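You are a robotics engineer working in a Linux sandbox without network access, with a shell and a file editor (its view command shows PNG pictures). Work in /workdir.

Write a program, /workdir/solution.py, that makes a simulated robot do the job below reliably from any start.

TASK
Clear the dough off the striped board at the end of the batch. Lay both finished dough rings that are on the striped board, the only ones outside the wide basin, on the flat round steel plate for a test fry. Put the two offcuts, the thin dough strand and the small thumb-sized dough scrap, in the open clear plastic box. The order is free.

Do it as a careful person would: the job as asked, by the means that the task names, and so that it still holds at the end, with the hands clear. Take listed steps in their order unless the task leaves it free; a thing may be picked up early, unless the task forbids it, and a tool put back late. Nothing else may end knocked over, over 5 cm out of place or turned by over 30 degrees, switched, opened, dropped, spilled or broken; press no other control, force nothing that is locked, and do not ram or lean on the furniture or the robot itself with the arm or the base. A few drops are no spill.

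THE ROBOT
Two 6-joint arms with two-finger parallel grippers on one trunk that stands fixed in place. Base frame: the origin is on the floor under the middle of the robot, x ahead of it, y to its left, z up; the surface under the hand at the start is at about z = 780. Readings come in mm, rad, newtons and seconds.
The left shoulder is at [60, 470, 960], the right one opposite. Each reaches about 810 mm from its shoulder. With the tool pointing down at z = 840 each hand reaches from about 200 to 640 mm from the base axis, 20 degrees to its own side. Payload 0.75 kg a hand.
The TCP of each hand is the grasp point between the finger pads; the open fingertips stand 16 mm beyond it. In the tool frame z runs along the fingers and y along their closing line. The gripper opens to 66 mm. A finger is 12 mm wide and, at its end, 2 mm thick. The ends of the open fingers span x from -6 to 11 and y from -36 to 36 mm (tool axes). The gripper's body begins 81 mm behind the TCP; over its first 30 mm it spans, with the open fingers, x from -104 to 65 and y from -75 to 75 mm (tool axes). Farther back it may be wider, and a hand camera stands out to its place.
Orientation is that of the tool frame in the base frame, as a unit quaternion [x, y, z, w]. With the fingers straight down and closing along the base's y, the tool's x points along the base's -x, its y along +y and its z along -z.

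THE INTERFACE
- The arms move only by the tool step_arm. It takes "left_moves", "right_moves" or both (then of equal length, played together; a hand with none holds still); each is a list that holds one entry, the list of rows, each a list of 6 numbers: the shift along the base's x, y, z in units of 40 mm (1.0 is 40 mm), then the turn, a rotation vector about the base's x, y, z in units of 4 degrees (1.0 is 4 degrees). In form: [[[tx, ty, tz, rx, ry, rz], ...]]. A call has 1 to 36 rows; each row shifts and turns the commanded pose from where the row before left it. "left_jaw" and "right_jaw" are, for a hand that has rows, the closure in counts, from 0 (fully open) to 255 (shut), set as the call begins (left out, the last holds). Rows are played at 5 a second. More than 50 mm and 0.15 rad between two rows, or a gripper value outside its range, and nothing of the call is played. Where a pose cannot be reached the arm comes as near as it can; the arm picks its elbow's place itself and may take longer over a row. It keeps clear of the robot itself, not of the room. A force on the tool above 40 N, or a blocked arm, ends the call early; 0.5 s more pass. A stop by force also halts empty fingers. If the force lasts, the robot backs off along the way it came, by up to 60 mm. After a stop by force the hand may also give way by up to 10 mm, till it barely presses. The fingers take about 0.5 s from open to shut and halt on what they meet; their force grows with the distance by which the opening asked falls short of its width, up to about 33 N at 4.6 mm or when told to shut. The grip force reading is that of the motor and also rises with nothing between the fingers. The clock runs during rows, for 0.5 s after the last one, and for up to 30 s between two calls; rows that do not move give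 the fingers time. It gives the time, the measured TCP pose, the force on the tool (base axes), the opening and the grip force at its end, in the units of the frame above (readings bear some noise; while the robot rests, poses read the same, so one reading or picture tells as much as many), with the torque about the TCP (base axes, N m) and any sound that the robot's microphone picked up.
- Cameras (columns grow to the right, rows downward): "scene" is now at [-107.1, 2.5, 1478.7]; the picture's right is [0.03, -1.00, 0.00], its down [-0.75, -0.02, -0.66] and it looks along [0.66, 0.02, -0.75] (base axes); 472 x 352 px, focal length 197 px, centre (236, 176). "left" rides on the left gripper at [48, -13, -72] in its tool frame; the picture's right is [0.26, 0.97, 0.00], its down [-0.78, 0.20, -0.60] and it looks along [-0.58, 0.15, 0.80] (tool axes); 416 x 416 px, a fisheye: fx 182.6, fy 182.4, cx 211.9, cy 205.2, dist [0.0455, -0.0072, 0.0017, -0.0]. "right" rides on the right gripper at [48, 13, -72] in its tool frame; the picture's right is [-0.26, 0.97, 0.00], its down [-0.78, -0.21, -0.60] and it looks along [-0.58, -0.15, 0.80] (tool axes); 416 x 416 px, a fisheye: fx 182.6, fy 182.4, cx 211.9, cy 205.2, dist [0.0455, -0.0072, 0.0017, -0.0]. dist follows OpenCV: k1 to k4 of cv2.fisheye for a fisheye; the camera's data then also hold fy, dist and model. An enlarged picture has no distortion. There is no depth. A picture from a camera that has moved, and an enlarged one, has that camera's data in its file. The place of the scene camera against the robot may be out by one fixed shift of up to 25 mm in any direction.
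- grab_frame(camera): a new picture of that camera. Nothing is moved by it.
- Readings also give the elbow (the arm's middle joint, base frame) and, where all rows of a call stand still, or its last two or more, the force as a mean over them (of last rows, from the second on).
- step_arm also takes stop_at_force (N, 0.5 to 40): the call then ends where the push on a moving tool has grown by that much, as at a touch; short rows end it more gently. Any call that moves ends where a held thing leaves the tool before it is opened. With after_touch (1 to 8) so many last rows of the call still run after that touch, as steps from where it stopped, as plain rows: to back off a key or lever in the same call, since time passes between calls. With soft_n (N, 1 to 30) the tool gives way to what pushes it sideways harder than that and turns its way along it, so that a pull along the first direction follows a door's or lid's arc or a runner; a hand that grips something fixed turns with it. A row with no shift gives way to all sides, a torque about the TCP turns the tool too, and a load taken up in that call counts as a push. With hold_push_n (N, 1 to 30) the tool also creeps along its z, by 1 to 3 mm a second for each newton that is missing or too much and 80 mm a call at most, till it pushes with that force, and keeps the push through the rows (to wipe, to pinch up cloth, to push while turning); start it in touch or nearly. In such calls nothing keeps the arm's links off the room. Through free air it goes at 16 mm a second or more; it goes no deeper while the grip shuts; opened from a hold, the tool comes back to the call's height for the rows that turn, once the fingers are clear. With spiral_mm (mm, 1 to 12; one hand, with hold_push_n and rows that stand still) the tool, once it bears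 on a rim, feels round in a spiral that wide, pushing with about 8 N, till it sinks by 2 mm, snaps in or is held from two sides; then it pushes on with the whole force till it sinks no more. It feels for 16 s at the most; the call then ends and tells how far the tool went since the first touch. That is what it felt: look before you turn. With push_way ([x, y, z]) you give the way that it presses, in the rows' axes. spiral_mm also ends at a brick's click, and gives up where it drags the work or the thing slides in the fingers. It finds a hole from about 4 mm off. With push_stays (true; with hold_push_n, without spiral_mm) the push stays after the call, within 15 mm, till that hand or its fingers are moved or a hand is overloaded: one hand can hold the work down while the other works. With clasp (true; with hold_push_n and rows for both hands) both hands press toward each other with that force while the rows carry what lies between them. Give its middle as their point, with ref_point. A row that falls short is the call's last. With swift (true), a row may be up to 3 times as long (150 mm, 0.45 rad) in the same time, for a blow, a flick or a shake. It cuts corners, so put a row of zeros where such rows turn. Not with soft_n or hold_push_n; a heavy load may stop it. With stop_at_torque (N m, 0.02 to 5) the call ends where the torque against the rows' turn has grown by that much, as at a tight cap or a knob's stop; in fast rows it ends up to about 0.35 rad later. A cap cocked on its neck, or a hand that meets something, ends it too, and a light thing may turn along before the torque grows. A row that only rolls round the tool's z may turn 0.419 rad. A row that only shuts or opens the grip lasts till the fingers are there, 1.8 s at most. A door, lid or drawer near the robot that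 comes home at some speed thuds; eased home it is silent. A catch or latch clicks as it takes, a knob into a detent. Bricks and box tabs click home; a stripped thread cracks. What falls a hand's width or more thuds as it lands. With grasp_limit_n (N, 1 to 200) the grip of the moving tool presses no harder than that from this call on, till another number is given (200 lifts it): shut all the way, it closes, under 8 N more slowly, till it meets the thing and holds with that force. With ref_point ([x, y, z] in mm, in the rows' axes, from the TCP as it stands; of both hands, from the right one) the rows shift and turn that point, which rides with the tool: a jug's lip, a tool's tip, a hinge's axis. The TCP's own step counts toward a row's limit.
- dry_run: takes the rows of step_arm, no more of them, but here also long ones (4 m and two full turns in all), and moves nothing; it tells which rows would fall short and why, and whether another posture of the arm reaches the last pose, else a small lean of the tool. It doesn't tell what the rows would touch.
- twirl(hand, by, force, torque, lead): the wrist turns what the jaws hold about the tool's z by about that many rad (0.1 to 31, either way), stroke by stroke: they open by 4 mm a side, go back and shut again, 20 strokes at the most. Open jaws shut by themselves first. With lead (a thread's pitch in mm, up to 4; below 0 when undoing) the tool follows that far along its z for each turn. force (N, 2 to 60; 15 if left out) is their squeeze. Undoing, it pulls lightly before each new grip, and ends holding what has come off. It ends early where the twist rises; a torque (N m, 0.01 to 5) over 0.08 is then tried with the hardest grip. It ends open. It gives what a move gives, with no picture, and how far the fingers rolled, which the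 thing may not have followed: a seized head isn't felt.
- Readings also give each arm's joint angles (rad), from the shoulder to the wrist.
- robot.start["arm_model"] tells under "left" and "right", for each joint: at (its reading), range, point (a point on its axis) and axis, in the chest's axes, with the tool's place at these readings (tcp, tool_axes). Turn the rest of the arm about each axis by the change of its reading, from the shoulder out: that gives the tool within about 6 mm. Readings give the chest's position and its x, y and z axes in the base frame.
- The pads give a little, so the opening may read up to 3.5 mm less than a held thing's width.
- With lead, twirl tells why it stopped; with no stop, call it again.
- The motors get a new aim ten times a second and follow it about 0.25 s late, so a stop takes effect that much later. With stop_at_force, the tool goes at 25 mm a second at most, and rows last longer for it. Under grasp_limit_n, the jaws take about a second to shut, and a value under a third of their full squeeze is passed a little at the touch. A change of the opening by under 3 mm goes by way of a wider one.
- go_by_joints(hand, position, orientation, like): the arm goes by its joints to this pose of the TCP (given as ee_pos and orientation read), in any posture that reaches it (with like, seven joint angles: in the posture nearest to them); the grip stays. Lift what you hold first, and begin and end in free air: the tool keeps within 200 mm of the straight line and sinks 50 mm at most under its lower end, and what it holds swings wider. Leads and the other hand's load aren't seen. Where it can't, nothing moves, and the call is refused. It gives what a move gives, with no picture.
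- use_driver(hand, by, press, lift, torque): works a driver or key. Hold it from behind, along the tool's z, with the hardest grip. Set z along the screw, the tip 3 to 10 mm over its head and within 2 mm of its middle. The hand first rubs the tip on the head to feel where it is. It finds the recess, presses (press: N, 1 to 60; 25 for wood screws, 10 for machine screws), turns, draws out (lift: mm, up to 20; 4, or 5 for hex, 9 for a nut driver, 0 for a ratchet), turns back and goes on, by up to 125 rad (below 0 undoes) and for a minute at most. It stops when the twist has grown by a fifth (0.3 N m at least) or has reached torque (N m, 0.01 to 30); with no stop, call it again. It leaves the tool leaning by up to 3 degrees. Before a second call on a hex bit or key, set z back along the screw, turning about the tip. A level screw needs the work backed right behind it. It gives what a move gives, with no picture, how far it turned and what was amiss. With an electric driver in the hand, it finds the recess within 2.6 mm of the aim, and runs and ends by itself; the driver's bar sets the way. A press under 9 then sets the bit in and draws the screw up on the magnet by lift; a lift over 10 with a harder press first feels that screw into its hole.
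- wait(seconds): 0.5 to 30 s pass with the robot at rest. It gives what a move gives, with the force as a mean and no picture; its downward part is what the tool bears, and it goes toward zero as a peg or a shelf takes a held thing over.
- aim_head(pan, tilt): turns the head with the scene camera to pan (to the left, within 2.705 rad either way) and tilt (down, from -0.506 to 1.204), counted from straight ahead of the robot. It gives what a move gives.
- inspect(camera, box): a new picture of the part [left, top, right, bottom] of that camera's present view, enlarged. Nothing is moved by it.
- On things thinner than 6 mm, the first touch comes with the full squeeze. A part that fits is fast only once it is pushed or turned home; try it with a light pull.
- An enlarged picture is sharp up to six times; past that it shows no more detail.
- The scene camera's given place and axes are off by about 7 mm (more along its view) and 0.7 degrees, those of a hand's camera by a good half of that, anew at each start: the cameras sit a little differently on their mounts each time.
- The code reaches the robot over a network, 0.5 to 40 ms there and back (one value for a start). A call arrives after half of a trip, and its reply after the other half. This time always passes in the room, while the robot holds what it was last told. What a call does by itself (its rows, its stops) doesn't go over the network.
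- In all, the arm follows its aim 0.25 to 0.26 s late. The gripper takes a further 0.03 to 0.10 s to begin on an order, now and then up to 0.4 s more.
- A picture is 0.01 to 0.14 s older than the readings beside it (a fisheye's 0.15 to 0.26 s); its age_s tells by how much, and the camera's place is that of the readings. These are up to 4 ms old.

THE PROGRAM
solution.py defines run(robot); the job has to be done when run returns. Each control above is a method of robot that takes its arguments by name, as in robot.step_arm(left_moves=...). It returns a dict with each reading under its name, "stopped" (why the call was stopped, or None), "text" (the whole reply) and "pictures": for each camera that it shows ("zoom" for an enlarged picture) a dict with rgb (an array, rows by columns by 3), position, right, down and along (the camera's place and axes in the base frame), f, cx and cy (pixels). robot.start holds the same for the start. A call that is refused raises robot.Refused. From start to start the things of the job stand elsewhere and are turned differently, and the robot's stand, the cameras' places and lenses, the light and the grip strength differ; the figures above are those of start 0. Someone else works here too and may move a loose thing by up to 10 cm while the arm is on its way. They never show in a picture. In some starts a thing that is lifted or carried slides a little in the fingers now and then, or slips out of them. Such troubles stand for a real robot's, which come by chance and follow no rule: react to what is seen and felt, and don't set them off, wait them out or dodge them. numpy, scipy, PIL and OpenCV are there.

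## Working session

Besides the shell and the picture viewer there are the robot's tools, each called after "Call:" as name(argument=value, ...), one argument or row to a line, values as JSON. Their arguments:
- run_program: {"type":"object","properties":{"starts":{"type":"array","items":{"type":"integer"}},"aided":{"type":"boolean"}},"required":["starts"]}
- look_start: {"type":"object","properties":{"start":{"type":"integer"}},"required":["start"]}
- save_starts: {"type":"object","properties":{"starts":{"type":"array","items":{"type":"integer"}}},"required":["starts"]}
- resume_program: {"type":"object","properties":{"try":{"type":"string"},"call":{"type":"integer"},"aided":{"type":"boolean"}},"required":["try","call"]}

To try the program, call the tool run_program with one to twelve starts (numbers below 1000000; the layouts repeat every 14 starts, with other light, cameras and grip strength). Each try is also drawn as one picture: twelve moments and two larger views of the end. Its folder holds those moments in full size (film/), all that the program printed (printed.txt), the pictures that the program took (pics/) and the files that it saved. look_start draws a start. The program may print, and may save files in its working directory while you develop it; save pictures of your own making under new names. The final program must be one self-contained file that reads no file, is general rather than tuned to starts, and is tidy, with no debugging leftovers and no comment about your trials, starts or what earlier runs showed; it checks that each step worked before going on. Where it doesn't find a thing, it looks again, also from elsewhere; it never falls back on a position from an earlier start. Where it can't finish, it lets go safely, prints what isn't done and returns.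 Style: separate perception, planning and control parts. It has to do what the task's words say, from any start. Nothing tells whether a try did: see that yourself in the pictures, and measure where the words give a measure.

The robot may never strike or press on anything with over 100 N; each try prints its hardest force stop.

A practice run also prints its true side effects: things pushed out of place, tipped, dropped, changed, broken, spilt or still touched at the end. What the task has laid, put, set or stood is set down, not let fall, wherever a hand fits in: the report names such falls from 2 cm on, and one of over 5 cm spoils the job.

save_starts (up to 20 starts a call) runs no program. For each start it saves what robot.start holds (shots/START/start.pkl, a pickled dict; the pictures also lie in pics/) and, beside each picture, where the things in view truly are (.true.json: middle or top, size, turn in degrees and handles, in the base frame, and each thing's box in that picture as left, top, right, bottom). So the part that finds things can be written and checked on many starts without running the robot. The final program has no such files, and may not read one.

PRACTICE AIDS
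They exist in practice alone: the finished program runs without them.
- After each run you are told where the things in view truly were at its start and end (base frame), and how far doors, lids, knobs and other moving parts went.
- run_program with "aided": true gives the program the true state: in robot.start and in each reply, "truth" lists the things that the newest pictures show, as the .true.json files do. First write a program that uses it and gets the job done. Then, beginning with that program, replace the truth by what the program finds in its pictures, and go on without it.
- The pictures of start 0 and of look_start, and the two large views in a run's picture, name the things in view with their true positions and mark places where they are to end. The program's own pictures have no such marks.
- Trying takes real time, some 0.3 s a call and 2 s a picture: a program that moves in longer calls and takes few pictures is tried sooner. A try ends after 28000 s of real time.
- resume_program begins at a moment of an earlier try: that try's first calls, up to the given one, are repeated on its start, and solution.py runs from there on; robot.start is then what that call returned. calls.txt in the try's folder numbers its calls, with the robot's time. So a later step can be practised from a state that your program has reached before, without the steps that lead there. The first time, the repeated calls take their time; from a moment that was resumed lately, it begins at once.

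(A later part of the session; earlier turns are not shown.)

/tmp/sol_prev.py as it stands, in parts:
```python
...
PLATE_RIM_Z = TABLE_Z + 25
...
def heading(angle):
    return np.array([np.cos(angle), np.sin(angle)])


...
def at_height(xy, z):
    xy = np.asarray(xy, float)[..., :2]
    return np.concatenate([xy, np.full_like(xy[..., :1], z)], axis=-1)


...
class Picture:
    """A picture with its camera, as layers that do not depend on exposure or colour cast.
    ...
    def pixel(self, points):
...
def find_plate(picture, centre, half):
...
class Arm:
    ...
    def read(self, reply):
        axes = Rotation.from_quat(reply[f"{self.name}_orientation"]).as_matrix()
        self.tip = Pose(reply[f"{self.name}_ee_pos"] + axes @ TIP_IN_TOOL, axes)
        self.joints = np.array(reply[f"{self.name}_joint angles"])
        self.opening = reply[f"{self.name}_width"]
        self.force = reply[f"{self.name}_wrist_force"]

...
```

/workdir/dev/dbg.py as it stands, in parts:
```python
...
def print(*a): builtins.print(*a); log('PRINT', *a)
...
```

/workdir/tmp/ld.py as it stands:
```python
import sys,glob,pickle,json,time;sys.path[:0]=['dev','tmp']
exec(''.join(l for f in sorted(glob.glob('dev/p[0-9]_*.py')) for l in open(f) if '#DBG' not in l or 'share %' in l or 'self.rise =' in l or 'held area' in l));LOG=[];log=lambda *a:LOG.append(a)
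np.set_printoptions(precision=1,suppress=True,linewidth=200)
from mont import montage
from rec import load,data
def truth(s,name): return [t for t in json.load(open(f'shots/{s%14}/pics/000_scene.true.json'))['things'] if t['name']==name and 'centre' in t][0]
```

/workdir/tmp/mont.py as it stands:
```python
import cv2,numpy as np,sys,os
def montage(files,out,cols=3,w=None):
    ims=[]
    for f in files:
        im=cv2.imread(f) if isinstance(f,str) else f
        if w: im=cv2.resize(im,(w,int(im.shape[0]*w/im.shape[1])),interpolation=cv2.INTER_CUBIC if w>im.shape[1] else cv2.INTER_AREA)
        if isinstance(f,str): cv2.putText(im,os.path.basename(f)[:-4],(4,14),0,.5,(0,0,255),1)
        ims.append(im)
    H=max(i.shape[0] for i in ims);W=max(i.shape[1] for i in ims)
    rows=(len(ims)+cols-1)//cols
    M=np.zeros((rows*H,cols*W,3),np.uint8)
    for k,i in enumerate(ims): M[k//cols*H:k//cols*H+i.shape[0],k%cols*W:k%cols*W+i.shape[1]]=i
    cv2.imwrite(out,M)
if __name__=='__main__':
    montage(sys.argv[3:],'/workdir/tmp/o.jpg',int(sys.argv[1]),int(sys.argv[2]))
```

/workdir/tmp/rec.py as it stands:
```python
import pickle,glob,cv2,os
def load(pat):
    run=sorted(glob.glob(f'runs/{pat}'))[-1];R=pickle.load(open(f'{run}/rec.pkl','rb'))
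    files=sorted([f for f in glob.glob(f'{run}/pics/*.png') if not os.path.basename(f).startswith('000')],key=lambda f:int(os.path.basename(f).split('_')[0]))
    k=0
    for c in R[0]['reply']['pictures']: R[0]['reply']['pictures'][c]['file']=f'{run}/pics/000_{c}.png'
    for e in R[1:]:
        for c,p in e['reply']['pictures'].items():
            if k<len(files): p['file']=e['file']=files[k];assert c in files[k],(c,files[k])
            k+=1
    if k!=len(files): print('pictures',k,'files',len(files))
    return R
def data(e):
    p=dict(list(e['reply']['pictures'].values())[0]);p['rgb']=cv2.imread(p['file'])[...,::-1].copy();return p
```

View /workdir/tmp/o.jpg

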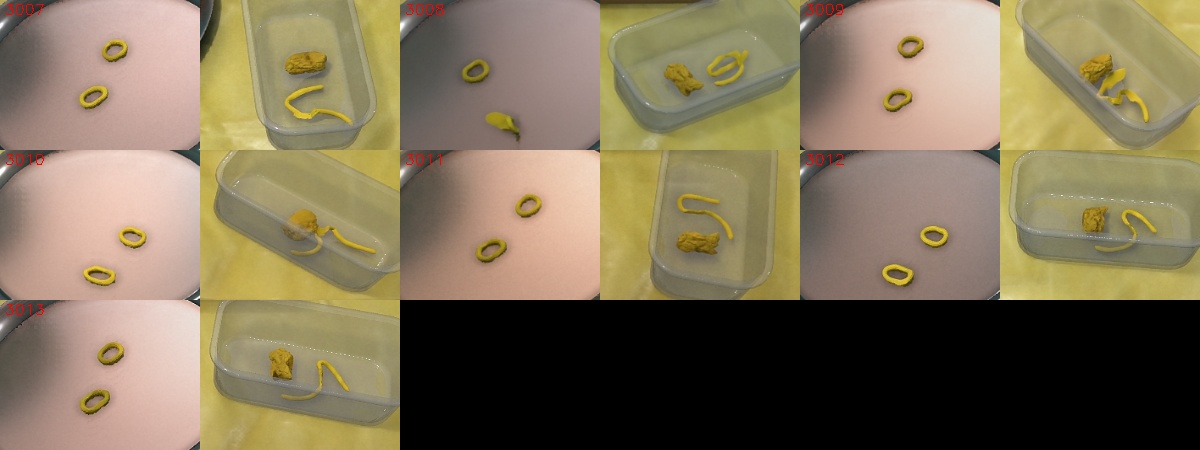

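```bash
cd /workdir && ls runs/079_start3008/pics | grep -v json | tr '\n' ' '; echo; grep -n '' runs/079_start3008/calls.txt | cut -c1-150 | sed -n 18,125p; cat tmp/v3.py
```

```text
000_left.png 000_right.png 000_scene.png 005_left.png 007_zoom.png 010_zoom.png 011_right.png 013_zoom.png 016_zoom.png 017_scene.png 018_zoom.png 019_zoom.png 020_zoom.png 023_left.png 025_left.png 027_left.png 029_left.png 030_scene.png 045_zoom.png 047_zoom.png 050_zoom.png 051_scene.png 053_scene.png 067_zoom.png 069_zoom.png 082_zoom.png 085_left.png 088_scene.png 089_zoom.png 090_zoom.png 091_zoom.png 094_left.png 096_left.png 098_left.png 100_left.png 101_scene.png 116_zoom.png 117_zoom.png 119_zoom.png 120_scene.png 122_scene.png 135_zoom.png 137_left.png 141_scene.png 142_zoom.png 143_zoom.png 144_zoom.png 146_right.png 149_right.png 151_right.png 153_right.png 154_scene.png 164_zoom.png 166_zoom.png 169_zoom.png 170_scene.png 172_scene.png 174_scene.png 179_zoom.png 181_zoom.png 184_right.png 187_scene.png 188_zoom.png 189_zoom.png 190_zoom.png 192_right.png 194_right.png 196_right.png 199_right.png 200_scene.png 213_zoom.png 215_zoom.png 217_zoom.png 218_scene.png 220_scene.png 222_scene.png 227_zoom.png 229_zoom.png 231_right.png 235_scene.png 236_zoom.png 237_zoom.png 238_zoom.png 
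18:18 29.2 s step_arm
19:19 29.2 s grab_frame
20:20 31.1 s step_arm
21:21 31.2 s grab_frame
22:22 32.6 s step_arm
23:23 32.6 s grab_frame
24:24 33.8 s step_arm
25:25 33.8 s grab_frame
26:26 34.2 s grab_frame
27:27 35.4 s step_arm
28:28 36.2 s step_arm
29:29 36.9 s step_arm
30:30 37.7 s step_arm
31:31 38.4 s step_arm
32:32 39.2 s step_arm
33:33 39.9 s step_arm
34:34 40.6 s step_arm
35:35 42.2 s step_arm
36:36 43.7 s step_arm
37:37 49.9 s step_arm
38:38 51.4 s step_arm
39:39 51.5 s inspect
40:40 52.5 s step_arm
41:41 52.5 s inspect
42:42 57.7 s step_arm
43:43 57.7 s inspect
44:44 57.8 s grab_frame
45:45 59.4 s step_arm
46:46 59.5 s grab_frame
47:47 60.5 s step_arm
48:48 61.4 s step_arm
49:49 62.1 s step_arm
50:50 62.9 s step_arm
51:51 63.6 s step_arm
52:52 64.4 s step_arm
53:53 65.1 s step_arm
54:54 65.8 s step_arm
55:55 66.6 s step_arm
56:56 69.0 s step_arm
57:57 70.9 s step_arm
58:58 71.0 s inspect
59:59 73.4 s step_arm
60:60 73.5 s inspect
61:61 75.0 s step_arm
62:62 77.0 s step_arm
63:63 77.7 s step_arm
64:64 78.5 s step_arm
65:65 79.2 s step_arm
66:66 80.0 s step_arm
67:67 81.3 s step_arm
68:68 83.7 s step_arm
69:69 85.2 s step_arm
70:70 87.4 s step_arm
71:71 87.4 s inspect
72:72 89.2 s step_arm
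73:73 89.2 s grab_frame
74:74 90.7 s step_arm
75:75 93.8 s step_arm
76:76 93.9 s grab_frame
77:77 94.4 s inspect
78:78 95.0 s inspect
79:79 95.1 s inspect
80:80 100.2 s step_arm
81:81 100.2 s grab_frame
82:82 102.1 s step_arm
83:83 102.1 s grab_frame
84:84 103.7 s step_arm
85:85 103.7 s grab_frame
86:86 104.9 s step_arm
87:87 104.9 s grab_frame
88:88 105.2 s grab_frame
89:89 106.3 s step_arm
90:90 107.1 s step_arm
91:91 107.8 s step_arm
92:92 108.6 s step_arm
93:93 109.3 s step_arm
94:94 110.1 s step_arm
95:95 110.8 s step_arm
96:96 111.6 s step_arm
97:97 113.1 s step_arm
98:98 114.7 s step_arm
99:99 117.2 s step_arm
100:100 118.7 s step_arm
101:101 118.8 s inspect
102:102 118.9 s inspect
103:103 123.2 s step_arm
104:104 123.3 s inspect
105:105 123.3 s grab_frame
106:106 124.9 s step_arm
107:107 125.0 s grab_frame
108:108 126.0 s step_arm
109:109 126.9 s step_arm
110:110 127.6 s step_arm
111:111 128.4 s step_arm
112:112 129.1 s step_arm
113:113 129.9 s step_arm
114:114 130.6 s step_arm
115:115 131.4 s step_arm
116:116 132.1 s step_arm
117:117 133.7 s step_arm
118:118 135.6 s step_arm
119:119 135.6 s inspect
120:120 137.2 s step_arm
121:121 137.2 s grab_frame
122:122 138.8 s step_arm
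123:123 141.9 s step_arm
124:124 141.9 s grab_frame
125:125 142.3 s inspect
# close-ups of the hand cameras in a final-build run
exec(open('tmp/ld.py').read())
run=glob.glob('runs/'+sys.argv[1])[0];ims=[]
F=sorted(glob.glob(run+'/pics/*.png'),key=lambda f:int(f.split('/')[-1].split('_')[0]))
hand=lambda f:'zoom' in f and json.load(open(f[:-3]+'json'))['position'][2]<1100
for k,f in enumerate(F[:-1]):
    if 'scene' in f and hand(F[k+1]) and 'zoom' not in F[k-1] and 'scene' not in F[k-1]:
        for g in (F[k-1],F[k+1]):
            im=cv2.imread(g)
            if 'zoom' not in g: im=im[105:255,140:290]
            im=cv2.resize(im,(240,240),interpolation=cv2.INTER_CUBIC);cv2.putText(im,g.split('/')[-1][:-4],(4,16),0,.6,(0,0,255),1);ims.append(im)
montage(ims[int(sys.argv[2]):int(sys.argv[3])],'tmp/o.jpg',6)
```

```bash
cd /workdir && sed -n 520,1130p solution.py
```

```text
# ---- The plate and the box ----

def plate_distance(plate, points):
    return length(np.asarray(points)[..., :2] - plate.p[:2]) - PLATE_RADIUS


def box_distance(box, points, z=BOX_RIM_Z):
    """Signed distance to the outside of the box's wall at a height."""
    share = np.clip((np.asarray(z) - TABLE_Z) / (BOX_RIM_Z - TABLE_Z), 0, 1)[..., None]
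    half = BOX_FOOT_HALF + share * (BOX_RIM_HALF - BOX_FOOT_HALF)
    return rectangle_distance(box.to_local(at_height(points, 0)), half, BOX_CORNER)


def find_plate(picture, centre, half):
    grid = Grid(Pose.flat(centre), half, PLATE_RIM_Z, 4.0)
    seen = picture.sample(grid.points)
    evidence = 1.0 * seen.steel() - (seen.cloth() | seen.wood() & ~seen.steel())
    unseen = 0.4 * ~seen.usable
    frame, score = best_placement(grid, evidence + unseen, unseen - evidence,
                                  lambda xy: length(xy) - PLATE_RADIUS + 3, [0.0])
    return frame if score > 0.6 else None


def box_evidence(seen):
    """Above zero where the cloth shows paled by the clear plastic, below where it is bare."""
    over_cloth = seen.usable & (np.abs(seen.red + 0.02) < 0.11) & (seen.blue < 0.55) & (seen.blue > -0.2)
    return over_cloth * np.clip((seen.blue - 0.15) / 0.08, -1, 1) - 0.5 * (seen.wood() & (seen.red > 0.2))


def find_box(picture, centre, half):
    grid = Grid(Pose.flat(centre), half, (TABLE_Z + BOX_RIM_Z) / 2 + 5, 5.0)
    seen = picture.sample(grid.points)
    evidence = box_evidence(seen)
    unseen = 0.4 * ~seen.usable
    around = np.where(seen.wood(), 1.0, -evidence)
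    frame, score = best_placement(grid, evidence + unseen, around + unseen,
                                  lambda xy: rectangle_distance(xy, BOX_RIM_HALF + 4, BOX_CORNER),
                                  np.arange(0, 180, 10) * DEG, border=25.0)
    return fit_box(picture, frame) if score > 0.55 else None


def fit_box(picture, rough):
    """Refine the box's frame by its silhouette, and keep it where that is hidden. Beside dark
    things the cloth is paled by blur, so it does not count there."""
    grid = Grid(rough, BOX_RIM_HALF + 75, BOX_RIM_Z, 2.0)
    seen = picture.sample(grid.points)
    from_dark = ndimage.distance_transform_edt(seen.usable & (seen.light > -0.8), grid.cell)
    evidence = box_evidence(seen) * (from_dark > 10)
    rays = grid.points[evidence != 0] - picture.pose.p
    evidence = evidence[evidence != 0]
    heights = np.linspace(TABLE_Z + 2, BOX_RIM_Z, 4)[:, None]
    levels = hit_level(picture.pose.p, rays[None], heights[..., None])

    def placed(x):
        return Pose.flat(rough.p[:2] + x[:2], rough.yaw + x[2] * DEG)

    def mismatch(x):
        outside = box_distance(placed(x), levels, heights).min(axis=0)
        return evidence @ np.clip(outside / 3, -1, 1) + 8 * length(x)

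    start = np.vstack([np.zeros(3), 8 * np.eye(3)])
    return placed(minimize(mismatch, start[0], method="Nelder-Mead",
                           options={"initial_simplex": start, "xatol": 0.3, "fatol": 1.0}).x)


# ---- The dough ----

@dataclass
class Table:
    board: Board
    plate: Pose
    box: Pose

    def support_under(self, picture, pixel):
        """What a thing seen at this pixel lies on, and the height of that surface."""
        if box_distance(self.box, picture.point(pixel, BOX_FLOOR_Z + 4), BOX_FLOOR_Z) < 4:
            return "box", BOX_FLOOR_Z
        if plate_distance(self.plate, picture.point(pixel, PLATE_RIM_Z)) < 0:
            return "plate", PLATE_FLOOR_Z
        if self.board.distance(picture.point(pixel, BOARD_Z + 3)) < 1:
            return "board", BOARD_Z
        return "cloth", TABLE_Z

    def board_has_moved(self, picture):
        now = find_board(picture, self.board.frame.p, 300)
        return (now is not None and not coincide(now.frame, self.board.frame, 25)
                and now.evidence(picture) > self.board.evidence(picture))

    def goal_has_moved(self, picture, goal):
        now = fit_box(picture, self.box) if goal == "box" else find_plate(picture, self.plate.p, 280)
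        return now is None or not coincide(now, getattr(self, goal), 10)

    def is_near(self, point):
        """Whether dough that was nudged or dropped on its way can have got to this point."""
        to_goal = min(plate_distance(self.plate, point), box_distance(self.box, point))
        return self.board.distance(point) < 75 or to_goal < 110

    def height(self, points):
        """The height of what stands at these places, with a margin round the rims."""
        board = np.where(self.board.distance(points) < 2, BOARD_Z, TABLE_Z)
        plate = np.interp(plate_distance(self.plate, points), [-40, -15, 5, 6],
                          [PLATE_FLOOR_Z, PLATE_RIM_Z, PLATE_RIM_Z, TABLE_Z])
        box = np.interp(box_distance(self.box, points), [-13, -12, 8, 9],
                        [BOX_FLOOR_Z, BOX_RIM_Z, BOX_RIM_Z, TABLE_Z])
        return np.max([board, plate, box], axis=0)


@dataclass
class Piece:
    """A bit of dough: its points cover it at half its height; whole tells if all of it is in view."""
    kind: str
    points: np.ndarray
    support: str
    floor: float
    whole: bool

    @property
    def area(self):
        return len(self.points)

    @property
    def centre(self):
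        if self.kind == "ring":
            return at_height(cv2.minAreaRect(np.float32(self.points[:, :2]))[0], self.points[0, 2])
        return self.points.mean(axis=0)

    @property
    def crosswise(self):
        """The direction in which the piece is narrowest."""
        return at_height(np.linalg.eigh(np.cov(self.points[:, :2].T))[1][:, 0], 0.0)

    def is_on_edge(self):
        return self.whole and 80 < self.area < 175 and np.ptp(self.points @ self.crosswise) < 13

    def is_at(self, other):
        return length((self.centre - other.centre)[:2]) < 16


def dough_blobs(picture, table):
    """Masks of the patches that are a deeper yellow than the cloth. Dough looks paler through the
    box's plastic, and where the picture is overexposed."""
    seen, pixels = picture.colours(), picture.pixels()
    in_box = box_distance(table.box, picture.point(pixels, BOX_FLOOR_Z), BOX_FLOOR_Z) < -5
    on_board = table.board.distance(picture.point(pixels, BOARD_Z)) < -10
    blue = seen.blue - 0.38 * in_box - picture.fading * on_board
    hue = seen.usable & (seen.red > -0.1) & (seen.red < 0.24)
    sure = hue & (blue < -0.42) & (seen.light > -1.3) & (~in_box | (seen.blue < -0.42) | (seen.red > 0.04))
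    likely = cv2.morphologyEx(np.uint8(hue & (blue < -0.27)), cv2.MORPH_CLOSE, np.ones((3, 3)))
    labels, count = ndimage.label(likely, np.ones((3, 3)))
    sizes, sure_sizes = (np.bincount(labels[mask], minlength=count + 1) for mask in (likely > 0, sure))
    return [labels == label for label in np.flatnonzero((sure_sizes >= 5) & (sure_sizes > 0.2 * sizes))]


def find_dough(picture, table):
    """The dough on and round the board, the plate and the box, but not that in other vessels."""
    seen, pieces = picture.colours(), []
    for blob in dough_blobs(picture, table):
        middle = np.argwhere(blob).mean(axis=0)[::-1]
        support, floor = table.support_under(picture, middle)
        grid = Grid(Pose.flat(picture.point(middle, floor + 2)), 80, floor + 2, 1.0)
        away = ndimage.distance_transform_edt(~blob)
        among_steel = seen.steel()[(away > 2) & (away < 12)].mean() > 0.5
        if support == "cloth" and (among_steel or not table.is_near(grid.frame.p)):
            continue
        whole = np.pad(seen.usable[2:-2, 2:-2], 2)[away < 2].all()
        uv = np.float32(picture.pixel(grid.points))
        shape = cv2.remap(np.float32(blob), uv[..., 0], uv[..., 1], cv2.INTER_LINEAR) > 0.5
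        for kind, cells in split_by_kind(shape):
            points = picture.point(uv[cells], floor + HANDLING[kind].height / 2)
            pieces.append(Piece(kind, points, support, floor, whole))
    return pieces


def split_by_kind(shape):
    """The pieces in a top view of dough with cells of 1 mm, as pairs of kind and cells."""
    def near(cells, reach):
        return shape & (ndimage.distance_transform_edt(~cells) < reach)

    def extent(cells):
        return max(cv2.minAreaRect(np.float32(np.argwhere(cells)))[1])

    if shape.sum() > 2500:
        return []
    parts, rest = [], shape
    depth = ndimage.distance_transform_edt(shape)
    if shape.sum() > 420 and depth.max() > 7:
        parts.append(("scrap", near(depth > 6, 14)))
        rest = rest & ~parts[-1][1]
    holes, count = ndimage.label(ndimage.binary_fill_holes(rest) & ~rest)
    for hole in (holes == label + 1 for label in range(count)):
        if hole.sum() > 25 and extent(hole) < 26:
            parts.append(("ring", near(hole, 8)))
            rest = rest & ~parts[-1][1]
    if rest.sum() > (140 if parts else 50) and extent(rest) > 15:
        parts.append(("strand" if extent(rest) > 38 else "ring", rest))
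    return parts


def same_piece(piece, dough):
    """The piece as a newer view shows it, or None if it is gone from its place."""
    if piece.kind == "strand":
        parts = [other for other in dough
                 if length(other.points[::5, None] - piece.points[::5]).min() < 8]
    else:
        parts = sorted(dough, key=lambda other: length(other.centre - piece.centre))[:1]
        parts = [other for other in parts if piece.is_at(other)]
    return replace(piece, points=np.concatenate([part.points for part in parts])) if parts else None


def fingertip_patches(opening):
    """Points round the ends of the two fingers, from the tip."""
    return np.concatenate([Grid(Pose.flat([-3, side * opening / 2]), [13, 5], -1, 0.5).points
                           for side in (-1, 1)])


# ======================================================================================
# Planning
# ======================================================================================

LEANS = np.arange(-30, 46) * DEG
STEEP_LEAN = 25 * DEG


@dataclass
class Stance:
    """Where a tip meets a surface. The hand leans along yaw, so that its closing line stays level."""
    point: np.ndarray
    yaw: float
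    lean: float = 0.0

    def pose(self, lift=0.0):
        """The tip's pose with the fingers' lowest part that far above the point."""
        to_tip = TIP_HALF_WIDTH * np.sin(self.lean) * np.r_[1.4 * heading(self.yaw), np.sign(self.lean)]
        axes = turn(self.yaw * UP) @ turn([0, -self.lean, 0]) @ TOOL_DOWN
        return Pose(self.point + to_tip + lift * UP, axes)

    def at(self, z):
        return self.pose(z - self.point[2])

    def is_like(self, other):
        return length(self.point - other.point) < 12 and abs(wrap(self.yaw - other.yaw, np.pi)) < 25 * DEG


@dataclass
class Grasp:
    stance: Stance
    width: float
    cost: float = 0.0

    @property
    def opening(self):
        return min(self.width + 17, FULL_OPENING)


def bearing(hand, point):
    return angle_of(point - SHOULDER[hand])


def upright(hand, point):
    return Stance(point, bearing(hand, point))


def easy_reach(lean):
    """How far the wrist may be from the shoulder. In a stretched arm the joints' friction reads as a
    large force, but a steep lean is worse."""
    return 554 + 0.4 * np.abs(lean) / DEG


def reaching_leans(shoulder, point, yaw):
    """The leans that bring the wrist within easy reach of the shoulder."""
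    wrists = point + WRIST_TO_TIP * np.c_[-np.sin(LEANS)[:, None] * heading(yaw), np.cos(LEANS)]
    return LEANS[length(wrists + 25 * UP - shoulder) < easy_reach(LEANS)]


def stretch(hand, tip):
    return length(tip.to_world(-WRIST_TO_TIP * UP) - SHOULDER[hand])


def within_reach(hand, tip, limit):
    """The pose, leant about the tip toward the shoulder if the arm would stretch too far for it."""
    inward, back = SHOULDER[hand] - tip.p, -tip.R[:, 2]
    span, reach = length(inward), min(limit, easy_reach(np.arccos(min(back[2], 1))) + 12)
    cosine = (span ** 2 + WRIST_TO_TIP ** 2 - reach ** 2) / (2 * span * WRIST_TO_TIP)
    excess = np.arccos(back @ inward / span) - np.arccos(np.clip(cosine, -1, 1))
    axis = np.cross(back, inward)
    return tip.moved(0, max(excess, 0) * axis / length(axis))


def straight_path(hand, start, goal, step, reach):
    """Poses from start to goal; the wrist rolls the way that keeps it off its end stops."""
    def unwound_yaw(pose):
        ahead = bearing(hand, pose.p)
        return ahead + wrap(angle_of(pose.R[:, 1]) - 90 * DEG - ahead)

    spin = (unwound_yaw(goal) - unwound_yaw(start)) * UP
    tilt = turn_vector(turn(-spin) @ goal.R @ start.R.T)
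    count = int(max(length(goal.p - start.p) / step, length(spin + tilt) / (5 * DEG))) + 1
    return [within_reach(hand, start.moved(t * (goal.p - start.p), t * tilt).moved(0, t * spin), reach)
            for t in np.arange(1, count + 1) / count]


def hand_surface(opening):
    """Points on the fingers, the camera and the underside of the gripper's body, from the tip."""
    def face(xs, ys, z):
        return [[x, y, z] for x in np.arange(*xs, 14) for y in np.arange(*ys, 14)]

    share = np.linspace(0.1, 1, 5)[:, None, None]
    fingers = [(share * body[4:] + (1 - share) * body[:4]).reshape(-1, 3)
               for side in (-1, 1) for body in finger_bodies(side, opening)]
    return np.concatenate(fingers + [face((30, 75), (-35, 36), -78), face((-104, 66), (-77, 78), -97)])


def crowding(grasp, table, dough):
    """How far the hand would cut into the things on the table or into other dough."""
    points = grasp.stance.pose().to_world(hand_surface(grasp.opening))
    depth = max(np.max(table.height(points) - points[:, 2]), 0)
    low = points[points[:, 2] < grasp.stance.point[2] + 15]
    for piece in dough:
        gap = length(low[:, None, :2] - piece.points[None, ::5, :2]).min()
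        depth += max(8 - gap, 0)
    return depth


def fit_jaws(piece, point, yaw):
    """The middle and the width of the dough between fingers that close round a point."""
    frame = Pose.flat(point, yaw)
    x, y, _ = frame.to_local(piece.points).T
    across = y[(np.abs(x) < TIP_HALF_WIDTH + 2) & (np.abs(y) < HANDLING[piece.kind].span / 2)]
    if len(across) < 10:
        return None, 0.0
    low, high = np.percentile(across, [1, 99])
    return frame.to_world([0, (low + high) / 2, piece.floor]), high - low


def skew(piece, yaw):
    """How aslant the fingers would meet an oblong ring, which would then slide round between them."""
    x, y, _ = Pose.flat(piece.centre, yaw).to_local(piece.points).T
    return max(abs(np.corrcoef(x, y)[0, 1]) - 0.2, 0) if piece.kind == "ring" else 0


def grip_points(piece):
    if piece.kind != "strand":
        return [piece.centre]
    return piece.points[np.argsort(length(piece.points - piece.centre))][:len(piece.points) // 2:12]


def lean_at_goal(hand, shoulder, kind, table):
    """The least lean with which the hand reaches a kind's goal, or None if it cannot get in."""
    goal, inset, most = (table.plate, 35, np.inf) if kind == "ring" else (table.box, 0, 15 * DEG)
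    ahead = bearing(hand, goal.p)
    leans = reaching_leans(shoulder, at_height(goal.p[:2] - inset * heading(ahead), TABLE_Z), ahead)
    lean = np.min(np.abs(leans), initial=np.inf)
    return lean if lean < most else None


def plan_grasp(hand, shift, piece, table, dough, failed):
    """The best grasp of a piece for a hand whose readings are off by shift, or None.

    It leans as the hand will have to at the goal. Grasps like those in `failed` come last.
    """
    def candidates(near, roll):
        yaw = bearing(hand, near) + roll
        point, width = fit_jaws(piece, near, yaw)
        if point is None:
            return
        cost = (3 * roll ** 2 + length((point - piece.centre)[:2])
                + 2.5 * abs(width - HANDLING[piece.kind].best_width) + 300 * skew(piece, yaw)
                + 25 * sum(Stance(point, yaw).is_like(other) for other in failed))
        leans = sorted(reaching_leans(shoulder, point, yaw), key=lambda lean: abs(lean - preferred))
        for lean in leans[::15]:
            awkward = preferred + abs(lean - preferred) + 4 * max(abs(lean) - STEEP_LEAN, 0)
            yield Grasp(Stance(point, yaw, lean), width, cost + awkward / DEG)

    shoulder = SHOULDER[hand] + shift
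    preferred = lean_at_goal(hand, shoulder, piece.kind, table)
    if preferred is None:
        return None
    grasps = [grasp for near in grip_points(piece) for roll in np.arange(-90, 91, 10) * DEG
              for grasp in candidates(near, roll)]
    others = [other for other in dough if other.whole and length(other.centre - piece.centre) > 15]
    best = None
    for grasp in sorted(grasps, key=lambda grasp: grasp.cost):
        if best and grasp.cost > best.cost:
            break
        grasp.cost += 8 * crowding(grasp, table, others)
        best = grasp if not best or grasp.cost < best.cost else best
    return best


def refit_grasp(grasp, piece):
    """The grasp shifted onto a newer view of its piece, or None if no dough is there."""
    near = grasp.stance.point if piece.kind == "strand" else piece.centre
    point, width = fit_jaws(piece, near, grasp.stance.yaw)
    return None if point is None else Grasp(replace(grasp.stance, point=point), width)


def room_at(point, dough):
    return min((length((piece.points - point)[:, :2]).min() for piece in dough), default=np.inf)


def plan_on_plate(hand, shift, lean, table, dough):
    """A free spot on the plate's floor, where the ring arrives as level as it was picked."""
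    def cost(point):
        leans = reaching_leans(SHOULDER[hand] + shift, point, bearing(hand, point))
        extra_lean = np.min(np.abs(leans - lean), initial=np.pi) / DEG
        off_centre = length((point - table.plate.p)[:2])
        return (3 * max(42 - room_at(point, dough), 0) + 3 * extra_lean + abs(off_centre - 25)
                + 0.1 * length(point - SHOULDER[hand]))

    points = Grid(table.plate, 56, PLATE_FLOOR_Z, 8.0).points.reshape(-1, 3)
    point = min(points[plate_distance(table.plate, points) < 58 - PLATE_RADIUS], key=cost)
    return Stance(point, bearing(hand, point), lean)


def plan_stroke(stance, ring):
    """The ends of a stroke across a ring on its edge, toward the stance at which it was set down."""
    way = ring.crosswise * (1 if ring.crosswise @ (stance.point - ring.centre) > 0 else -1)
    return [replace(stance, point=at_height(ring.centre + shift * way, ring.floor)) for shift in (-18, 10)]


def plan_in_box(hand, table, dough):
    """A spot near the box's middle; the fingers only fit in when they open along its length."""
    points = table.box.to_world([[-16, 0, BOX_FLOOR_Z], [16, 0, BOX_FLOOR_Z]])
    point = max(points, key=lambda point: room_at(point, [p for p in dough if p.support == "box"]))
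    ahead = bearing(hand, point)
    return Stance(point, ahead + wrap(table.box.yaw + 90 * DEG - ahead, np.pi))


def carrying_height(start, goal, table, kind):
    """The lowest height of the tip at which a piece clears what lies on the straight way."""
    way = start + np.linspace(0, 1, 40)[:, None] * (goal - start)
    corridor = way[:, None, None] + Grid(ORIGIN, 20, 0, 10.0).points
    return table.height(corridor).max() + HANDLING[kind].hang + 12


def is_at_goal(kind, dough):
    """Whether one view shows a kind at its goal. The strand goes first, so any dough in the box will do."""
    there = [piece for piece in dough if piece.support == HANDLING[kind].goal and piece.area > 120]
    area = sum(piece.area for piece in there)
    if kind == "ring":
        return len(there) > 1 or area > 480
    if kind == "scrap":
        return area > 800 or any(piece.kind == kind for piece in there)
    return area > 0


def missing_kinds(views, missing_before):
    """The kinds that no view shows at their goal, and those that have not yet left the board."""
    on_board = [piece.kind for piece in sum(views, []) if piece.whole and piece.support == "board"]
    return [kind for kind in HANDLING if kind in on_board and kind in missing_before
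            or not any(is_at_goal(kind, dough) for dough in views)]


def next_piece(dough, kind, missing, doubted):
    """A loose piece of this kind, or None. A piece that has been handled may have lost its shape."""
    loose = [piece for piece in dough if piece.whole and (
        piece.support == "board" or piece.support == "cloth" and not any(map(piece.is_at, doubted)))]
    alike = [piece for piece in loose if piece.kind == kind]
    spare = [replace(piece, kind=kind) for piece in loose if piece.kind not in missing and piece.area > 150]
    return max(alike or spare, key=lambda piece: (piece.support == "board", piece.area > 250), default=None)


# ======================================================================================
# Control
# ======================================================================================

# Friction holds each joint until its aim is this far ahead; gravity pulls it back by the sag.
JOINT_SLACK = np.array([0.15, 1.15, 0.0, 0.5, 0.0, 0.25, 0.15]) * DEG
JOINT_SAG = np.array([0.0, -0.7, 0.0, 0.0, 0.0, 0.0, 0.0]) * DEG
ROW_UNITS = np.repeat([40.0, 4 * DEG], 3)
STILL = [0.0] * 6
TRAVEL_Z = BOX_RIM_Z + 70
FINGERTIP_VIEW = [140, 105, 290, 255]
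DOUGH_TRACE = 0.01
LIGHT_GRIP, GENTLE_GRIP, FULL_GRIP = 1.5, 7, 200
LEAST_JAW_STEP = 3.3
HAND_DOUBT = np.array([15, 15, 10, 4 * DEG, 4 * DEG, 4 * DEG])
HEAD_DOUBT = np.array([15, 15, 15, 0.7 * DEG, 0.7 * DEG, 4 * DEG])


class Setback(Exception):
    """A step did not work out."""


class Arm:
    """Moves a tip through poses as the robot reads them, leading the joints by their friction."""

    def __init__(self, robot, name):
        self.robot, self.name = robot, name
        self.model = {key: np.array(value) for key, value in robot.start["arm_model"][name].items()}
        self.slack = np.zeros(7)
        self.read(robot.start)

    def read(self, reply):
        axes = Rotation.from_quat(reply[f"{self.name}_orientation"]).as_matrix()
        self.tip = Pose(reply[f"{self.name}_ee_pos"] + axes @ TIP_IN_TOOL, axes)
        self.joints = np.array(reply[f"{self.name}_joint angles"])
        self.opening = reply[f"{self.name}_width"]
        self.force = reply[f"{self.name}_wrist_force"]

    def jacobian(self, joints):
        link, points, axes = ORIGIN, [], []
        for point, axis, change in zip(self.model["point"], self.model["axis"], joints - self.model["at"]):
            points.append(link.to_world(point))
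            axes.append(link.R @ axis)
            rotation = turn(change * axis)
            link = link @ Pose(point - rotation @ point, rotation)
        return np.c_[np.cross(axes, link.to_world(self.model["tcp"]) - points), axes].T

    @staticmethod
    def tool_step(start, goal):
        shift = goal.to_world(-TIP_IN_TOOL) - start.to_world(-TIP_IN_TOOL)
        return np.r_[shift, turn_vector(goal.R @ start.R.T)]

    def rows_along(self, path):
        joints, jacobian = self.joints, self.jacobian(self.joints)
        for start, goal in zip(path, path[1:]):
            step = self.tool_step(start, goal)
            lead = jacobian @ (self.slack + JOINT_SAG)
            change = np.linalg.pinv(jacobian) @ step
            change = np.linalg.pinv(self.jacobian(joints + change / 2)) @ step
            self.slack = np.clip(self.slack + 5 * change, -JOINT_SLACK, JOINT_SLACK)
            joints = joints + change
            jacobian = self.jacobian(joints)
            yield ((step + jacobian @ (self.slack + JOINT_SAG) - lead) / ROW_UNITS).tolist()

    def play(self, rows, opening=None, **options):
        """Gives the reason if the robot stopped early, else None."""
        if opening is not None:
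            options[f"{self.name}_jaw"] = round(255 * np.clip(1 - opening / FULL_OPENING, 0, 1))
        for first in range(0, len(rows), 36):
            reply = self.robot.step_arm(**{f"{self.name}_moves": [rows[first:first + 36]]}, **options)
            self.read(reply)
            if reply["stopped"]:
                self.slack = -JOINT_SAG
                return reply["stopped"]
        return None

    def move(self, goal, step, opening, pause, reach):
        path = straight_path(self.name, self.tip, goal, step, reach)
        return self.play(list(self.rows_along([self.tip] + path)) + [STILL] * pause, opening)


class Hand:
    """A hand with its camera. Poses are in the head camera's map, which the readings miss by
    shift and twist; the twist swings round with the arm."""

    def __init__(self, robot, name):
        self.robot, self.name = robot, name
        self.arm = Arm(robot, name)
        self.forget_pose()
        self.tint = Tint()
        camera = Picture(robot.start["pictures"][name], self.tint).pose
        self.mount = self.given_mount = self.arm.tip.inverse() @ camera
        self.rest = upright(name, np.array([270.0, 320.0 * SIDE[name], TABLE_Z + 305]))
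        self.calibrated = False

    def forget_pose(self):
        self.shift, self.twist = np.zeros(3), np.zeros(3)

    def swing(self, pose):
        return turn(bearing(self.name, pose.p) * UP)

    @property
    def tip(self):
        return self.arm.tip.moved(self.shift, self.swing(self.arm.tip) @ self.twist)

    def move(self, goal, step=18.0, opening=None, pause=1):
        """Go to a pose, and on past stops that are false alarms: soft dough that yields in the
        fingers can read as lost, and friction in a stretched arm can read as a force in free air."""
        rising = goal.p[2] > self.tip.p[2]
        goal, reach = goal.moved(-self.shift), np.inf
        goal = goal.moved(0, -self.swing(goal) @ self.twist)
        for _ in range(10):
            stopped = self.arm.move(goal, step, opening, pause, reach)
            if not stopped:
                return
            if "left the tool" in stopped:
                if not self.holds_dough():
                    break
                continue
            step, reach = min(step, 8.0), min(reach, stretch(self.name, self.arm.tip)) - 15
            if reach < 535 or not (rising or self.tip.p[2] > BOX_RIM_Z + 15):
                break
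        raise Setback(f"the {self.name} arm {stopped}")

    def set_jaws(self, opening, forces=(FULL_GRIP,) * 3):
        """Go to an opening or a little past it, trying each force limit in turn."""
        way = np.sign(opening - self.arm.opening)
        for force in forces:
            self.arm.play([STILL] * 4, opening, grasp_limit_n=force)
            if way * (opening - self.arm.opening) < 1:
                break

    def grip(self, kind, opening):
        """Shut on dough, which stays dented and loose if the jaws overshoot and come back.

        A ring gives the jaws nothing to feel, so they go in their smallest steps. The scrap is
        thick enough for them to keep a light pressure on it as it yields.
        """
        if kind == "ring":
            for gap in (2.3, 1.15, 0):
                if self.arm.opening > opening + 1:
                    self.set_jaws(min(opening + gap * LEAST_JAW_STEP, self.arm.opening - LEAST_JAW_STEP))
        else:
            self.set_jaws(opening, (GENTLE_GRIP, GENTLE_GRIP, 2 * GENTLE_GRIP, FULL_GRIP))
        if kind == "scrap":
            self.set_jaws(opening / 2, (LIGHT_GRIP,) * 2)

    def rise_to(self, z, step=18.0):
```

```bash
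cd /workdir && cat > tmp/m1.py <<'E'
exec(open('tmp/ld.py').read())
run=glob.glob('runs/'+sys.argv[1])[0];ims=[]
for n in sys.argv[2:]:
    g=glob.glob(run+'/pics/'+n+'_*.png')[0]
    im=cv2.imread(g)
    if 'left' in g or 'right' in g: im=im[105:255,140:290]
    im=cv2.resize(im,(300,300),interpolation=cv2.INTER_CUBIC);cv2.putText(im,g.split('/')[-1][:-4],(4,16),0,.6,(0,0,255),1);ims.append(im)
montage(ims,'tmp/o.jpg',5)
E
python tmp/m1.py '079_start3008' 029 045 047 050 067 069 082 085 090 143; sed -n 33,39p runs/079_start3008/calls.txt; ls runs/079_start3008
```

```text
33 39.9 s step_arm
34 40.6 s step_arm
35 42.2 s step_arm
36 43.7 s step_arm
37 49.9 s step_arm
38 51.4 s step_arm
39 51.5 s inspect
calls.txt
film
film.png
pics
printed.txt
solution.py
```

View /workdir/tmp/o.jpg

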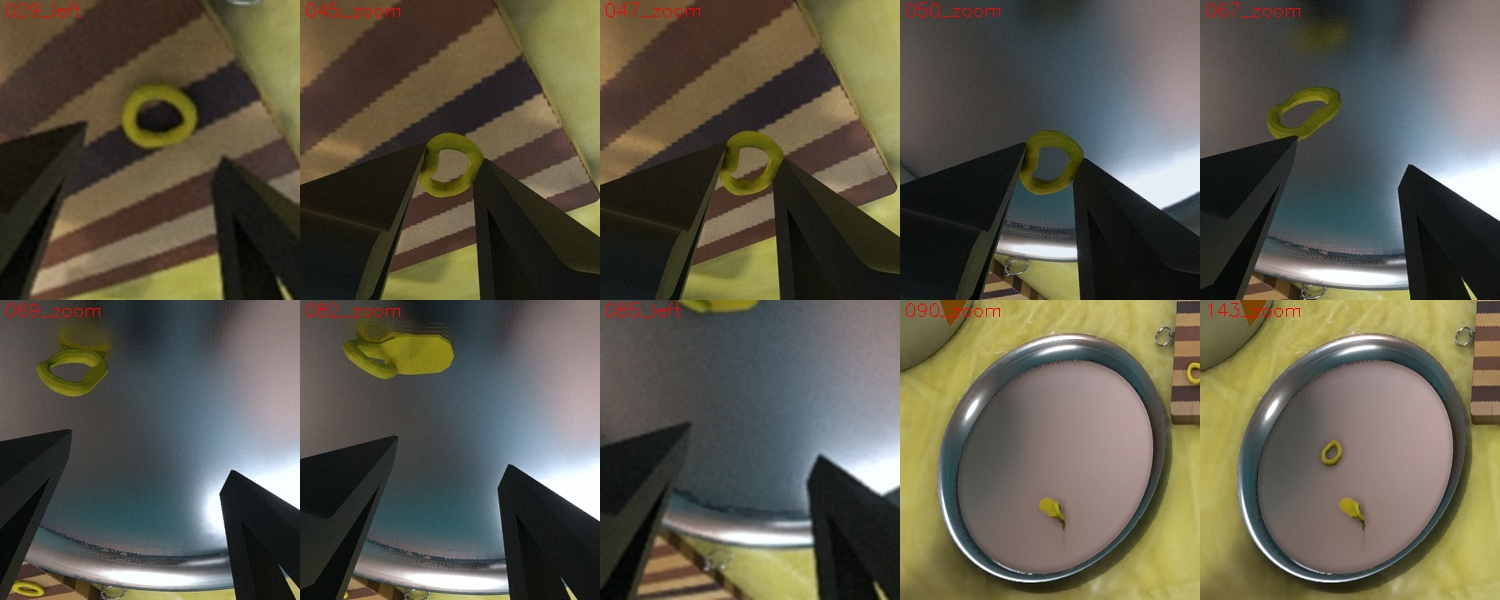

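```bash
cd /workdir && cat tmp/ld.py && cat tmp/rp.py && cat build.sh && ls runs | sed 's/_.*//' | uniq -c | tail -45 | tr '\n' ' '; grep -l "Freeing" runs/*/printed.txt | wc -l; grep -n "def let_go" -A32 dev/p5*.py | head -60; grep -n "def is_rid" -A16 dev/p5*.py; ls dev
```

```text
import sys,glob,pickle,json,time;sys.path[:0]=['dev','tmp']
exec(''.join(l for f in sorted(glob.glob('dev/p[0-9]_*.py')) for l in open(f) if '#DBG' not in l or 'share %' in l or 'self.rise =' in l or 'held area' in l));LOG=[];log=lambda *a:LOG.append(a)
np.set_printoptions(precision=1,suppress=True,linewidth=200)
from mont import montage
from rec import load,data
def truth(s,name): return [t for t in json.load(open(f'shots/{s%14}/pics/000_scene.true.json'))['things'] if t['name']==name and 'centre' in t][0]
import sys,glob,pickle,os,numpy as np
sys.path.insert(0,'tmp')
from PIL import Image
from multiprocessing import Pool
def one(run):
    R=pickle.load(open(run+'/rec.pkl','rb'))
    F=sorted(glob.glob(run+'/pics/*.png'),key=lambda f:int(f.split('/')[-1].split('_')[0]))
    first={f.split('_')[-1][:-4]:f for f in F[:3]}; rest=iter(F[3:])
    def rep(i):
        q=dict(R[i]['reply']); q['pictures']={k:dict(v,rgb=np.array(Image.open(first[k] if i==0 else next(rest)).convert('RGB'))) for k,v in q['pictures'].items()}; return q
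    class Rb:
        class Refused(Exception): pass
        i=0; start=rep(0)
        def __getattr__(s,n):
            def call(**kw):
                s.i+=1; assert R[s.i]['name']==n; return rep(s.i)
            return call
    G={'__name__':'__main__'}; exec(open(run+'/solution.py').read(),G); G['cv2'].setNumThreads(1); out=[]
    def log(*a):
        if a[0]=='=====':
            if a[1]!='ring': raise StopIteration
            out.append('|')
    G['log']=log; G['print']=lambda *a:None
    def holds(self):
        d=self.fingertip_picture().sample(G['fingertip_patches'](self.arm.opening)).dough()
        out.append('%d+%d'%tuple(h.sum()/4 for h in np.split(d,2))); return d.mean()>G['DOUGH_TRACE']
    G['Hand'].holds_dough=holds
    try: G['real_run'](Rb())
    except (StopIteration,AssertionError,RuntimeError) as e: out.append(type(e).__name__[:1])
    return run[5:].replace('start','')+' '+' '.join(out)
if __name__=='__main__':
    with Pool(2) as P:
        for x in P.imap(one,sorted(sum((glob.glob('runs/%s*'%a) for a in sys.argv[1:]),[]))): print(x)
#!/bin/bash
# build.sh final | dbg | snap
cd /workdir
if [ "$1" = final ]; then cat dev/p[0-9]_*.py | grep -v '#DBG' > solution.py
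else (cat dev/p[0-9]_*.py; sed "s/__SNAP__/$([ "$1" = snap ] && echo True || echo False)/" dev/dbg.py; [ -n "$2" ] && cat $2) > solution.py; fi
python -c "import ast;ast.parse(open('solution.py').read())" && wc -l solution.py
      1 030       1 031       1 032       8 033       1 039       1 040      10 041       1 042       8 043       1 044       1 045       1 046       1 047       7 048       1 049       1 050       6 051       3 052       9 053       1 054       1 055       1 056       1 057       8 058       1 059       7 060       4 061      10 062       7 063       3 064       1 065       1 066       1 067       3 068       1 069       1 070       1 071       1 072       1 073       5 074       1 075       4 076       1 077       1 078       7 079 17
189:    def let_go(self, stance):
190-        """Open just above a stance, and leave once no dough clings to a finger."""
191-        def dab():
192-            self.touch_down(stance)
193-            for opening in (grip + 7, grip + 28):
194-                self.set_jaws(opening)
195-
196-        def flick():
197-            self.rise_to(low + 42, step=6.0)
198-            for opening in (grip + 1, 45):
199-                self.set_jaws(opening)
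200-
201-        low, grip = min(self.tip.p[2], stance.point[2] + 6), self.arm.opening
202-        for remedy in (dab, flick) * 4 + (None,):
203-            self.set_jaws(grip + 18)
204-            self.rise_to(low + 34, step=6.0)
205-            clean = self.is_rid_of_dough(stance.point[2])
206-            if clean or not remedy:
207-                break
208-            log('STUCK')  #DBG
209-            print(f"Freeing dough that clings to the {self.name} hand.")
210-            self.set_jaws(grip + 18)
211-            remedy()
212-        self.rise_to(low + 75, step=10.0)
213-        if not clean:
214-            raise Setback(f"dough clings to the {self.name} hand")
215-
216-    def stroke(self, start, end):
217-        """Pass the shut fingers from one stance to another, too high to touch dough that lies flat."""
218-        self.move(start.pose(30), step=10.0, opening=5)
219-        for pose in (start.pose(16), start.pose(10), end.pose(10)):
220-            self.move(pose, step=4.0)
221-        self.let_go(end)
258:    def is_rid_of_dough(self, floor):
259-        """Dough that only lies on the floor below the fingers stays there when they open wider."""
260-        picture, patches = self.fingertip_picture(), fingertip_patches(self.arm.opening)
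261-        clinging = picture.sample(patches).dough()
262-        if clinging.mean() > DOUGH_TRACE:
263-            below = picture.seen_from(self.tip @ picture.pose).point(picture.pixel(patches), floor + 2)
264-            self.set_jaws(self.arm.opening + 16)
265-            picture = self.fingertip_picture()
266-            staying = picture.seen_from(self.tip @ picture.pose).sample(below).dough()
267-            log('cling', clinging.sum() / 4, (clinging & ~ndimage.binary_dilation(staying, iterations=2)).sum() / 4)  #DBG
268-            clinging &= ~ndimage.binary_dilation(staying, iterations=2)
269-        return clinging.mean() <= DOUGH_TRACE
270-
271-    def look(self):
272-        """A picture posed in the map, without the fingers."""
273-        data = self.robot.grab_frame(camera=self.name)["pictures"][self.name]
274-        picture = Picture(data, self.tint).seen_from(self.mount)
dbg.py
geo0.py
lib0.py
p0_head.py
p1_picture.py
p2_things.py
p3_dough.py
p4_plan.py
p5_control.py
p6_job.py
```

```bash
cd /workdir && ls runs/079_start3010/pics | grep -v json | tr '\n' ' '; cat runs/079_start3008/pics/067_zoom.json | head -c 600
```

```text
000_left.png 000_right.png 000_scene.png 005_left.png 008_zoom.png 010_zoom.png 011_right.png 014_zoom.png 016_zoom.png 017_scene.png 018_zoom.png 019_zoom.png 020_zoom.png 023_right.png 025_right.png 027_right.png 029_right.png 030_scene.png 046_zoom.png 048_zoom.png 051_zoom.png 052_scene.png 054_scene.png 068_zoom.png 070_right.png 074_scene.png 075_zoom.png 076_zoom.png 077_zoom.png 080_right.png 082_right.png 084_right.png 086_right.png 087_scene.png 102_zoom.png 103_zoom.png 106_zoom.png 107_scene.png 109_scene.png 111_zoom.png 114_zoom.png 115_scene.png 116_zoom.png 117_zoom.png 119_zoom.png 120_scene.png 122_scene.png 124_zoom.png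 126_zoom.png 127_scene.png 128_zoom.png 129_zoom.png 131_zoom.png 132_scene.png 134_scene.png 136_zoom.png 138_zoom.png 139_scene.png 140_zoom.png 141_zoom.png 143_zoom.png 144_scene.png 146_scene.png 148_zoom.png 150_zoom.png 151_scene.png 152_zoom.png 156_zoom.png 161_scene.png 162_zoom.png 163_zoom.png 164_zoom.png 166_right.png 169_right.png 171_right.png 173_right.png 174_scene.png 187_zoom.png 188_zoom.png 190_zoom.png 191_scene.png 193_scene.png 213_zoom.png 215_right.png 220_scene.png 221_zoom.png 222_zoom.png 223_zoom.png 225_right.png 227_right.png 230_right.png 232_right.png 233_scene.png 243_zoom.png 246_zoom.png 248_zoom.png 249_scene.png 251_scene.png 253_scene.png 258_zoom.png 260_zoom.png 262_right.png 266_scene.png 267_zoom.png 268_zoom.png 269_zoom.png 271_right.png 273_right.png 275_right.png 277_right.png 278_scene.png 290_zoom.png 293_zoom.png 295_zoom.png 296_scene.png 298_scene.png 300_scene.png 305_zoom.png 307_zoom.png 309_right.png 312_scene.png 313_zoom.png 314_zoom.png 315_zoom.png {"position": [266.9, 256.8, 898.8], "right": [0.4711, 0.8816, -0.0303], "down": [0.5644, -0.2749, 0.7784], "along": [0.6778, -0.3839, -0.627], "f": 435.9, "cx": 198.2, "cy": 283.2, "age_s": 0.158}
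```

```bash
cd /workdir && cat > tmp/m2.py <<'E'
exec(open('tmp/ld.py').read())
from PIL import Image
def pic(f,tint=None):
    d=json.load(open(f[:-3]+'json')); d['rgb']=np.array(Image.open(f).convert('RGB')); return Picture(d,tint)
run='runs/079_start3010';ims=[]
base=None
for n in ('074','107','109','115','120','122','191','193'):
    f=f'{run}/pics/{n}_scene.png'
    try: p=pic(f)
    except Exception as e: print(n,e); continue
    q=find_plate(p,[420,0] if base is None else base.p,[400,700] if base is None else 280)
    base=base or q
    print(n, q and q.p)
    if n in ('074','107','109','193'):
        im=cv2.resize(cv2.imread(f),None,fx=3,fy=3,interpolation=cv2.INTER_CUBIC)
        for fr,c in ((base,(0,255,0)),(q,(0,0,255))):
            if fr:
                pts=p.pixel(at_height(fr.p[:2]+127*heading(np.linspace(0,6.28,60)).T,PLATE_RIM_Z))
                cv2.polylines(im,[np.int32(pts*3+1)],True,c)
        ims.append(im[330:730,400:900])
montage(ims,'tmp/o.jpg',2)
E
python tmp/m2.py; cat tmp/rec.py | head -30; ls tmp/*.py | tr '\n' ' '
```

```text
074 [399.8 116.9   0. ]
107 [393.5 118.1   0. ]
109 None
115 [399.9 116.8   0. ]
120 [392.8 117.9   0. ]
122 None
191 [393.3 117.9   0. ]
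193 None
import pickle,glob,cv2,os
def load(pat):
    run=sorted(glob.glob(f'runs/{pat}'))[-1];R=pickle.load(open(f'{run}/rec.pkl','rb'))
    files=sorted([f for f in glob.glob(f'{run}/pics/*.png') if not os.path.basename(f).startswith('000')],key=lambda f:int(os.path.basename(f).split('_')[0]))
    k=0
    for c in R[0]['reply']['pictures']: R[0]['reply']['pictures'][c]['file']=f'{run}/pics/000_{c}.png'
    for e in R[1:]:
        for c,p in e['reply']['pictures'].items():
            if k<len(files): p['file']=e['file']=files[k];assert c in files[k],(c,files[k])
            k+=1
    if k!=len(files): print('pictures',k,'files',len(files))
    return R
def data(e):
    p=dict(list(e['reply']['pictures'].values())[0]);p['rgb']=cv2.imread(p['file'])[...,::-1].copy();return p
tmp/a.py tmp/aug.py tmp/b.py tmp/body.py tmp/bt.py tmp/bt2.py tmp/bx.py tmp/bx2.py tmp/bx3.py tmp/bx4.py tmp/bx5.py tmp/bx6.py tmp/c.py tmp/cal.py tmp/cl.py tmp/cmp.py tmp/cyc.py tmp/cyc2.py tmp/d.py tmp/e.py tmp/ed.py tmp/edge.py tmp/end.py tmp/exp.py tmp/exph.py tmp/extra.py tmp/fake.py tmp/fake2.py tmp/ff.py tmp/fin.py tmp/final_a.py tmp/fr.py tmp/gs.py tmp/hb.py tmp/hb2.py tmp/hd.py tmp/hp.py tmp/jaw.py tmp/jh.py tmp/jh2.py tmp/ld.py tmp/m.py tmp/m1.py tmp/m2.py tmp/mkexp.py tmp/mkres.py tmp/mont.py tmp/pl.py tmp/raw.py tmp/rec.py tmp/reg.py tmp/res.py tmp/res2.py tmp/rp.py tmp/rp2.py tmp/rv.py tmp/sol_f.py tmp/sol_n.py tmp/stuck.py tmp/t.py tmp/t6.py tmp/tint.py tmp/tint2.py tmp/tint3.py tmp/v.py tmp/v1.py tmp/v2.py tmp/v3.py tmp/v4.py tmp/v5.py 
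```

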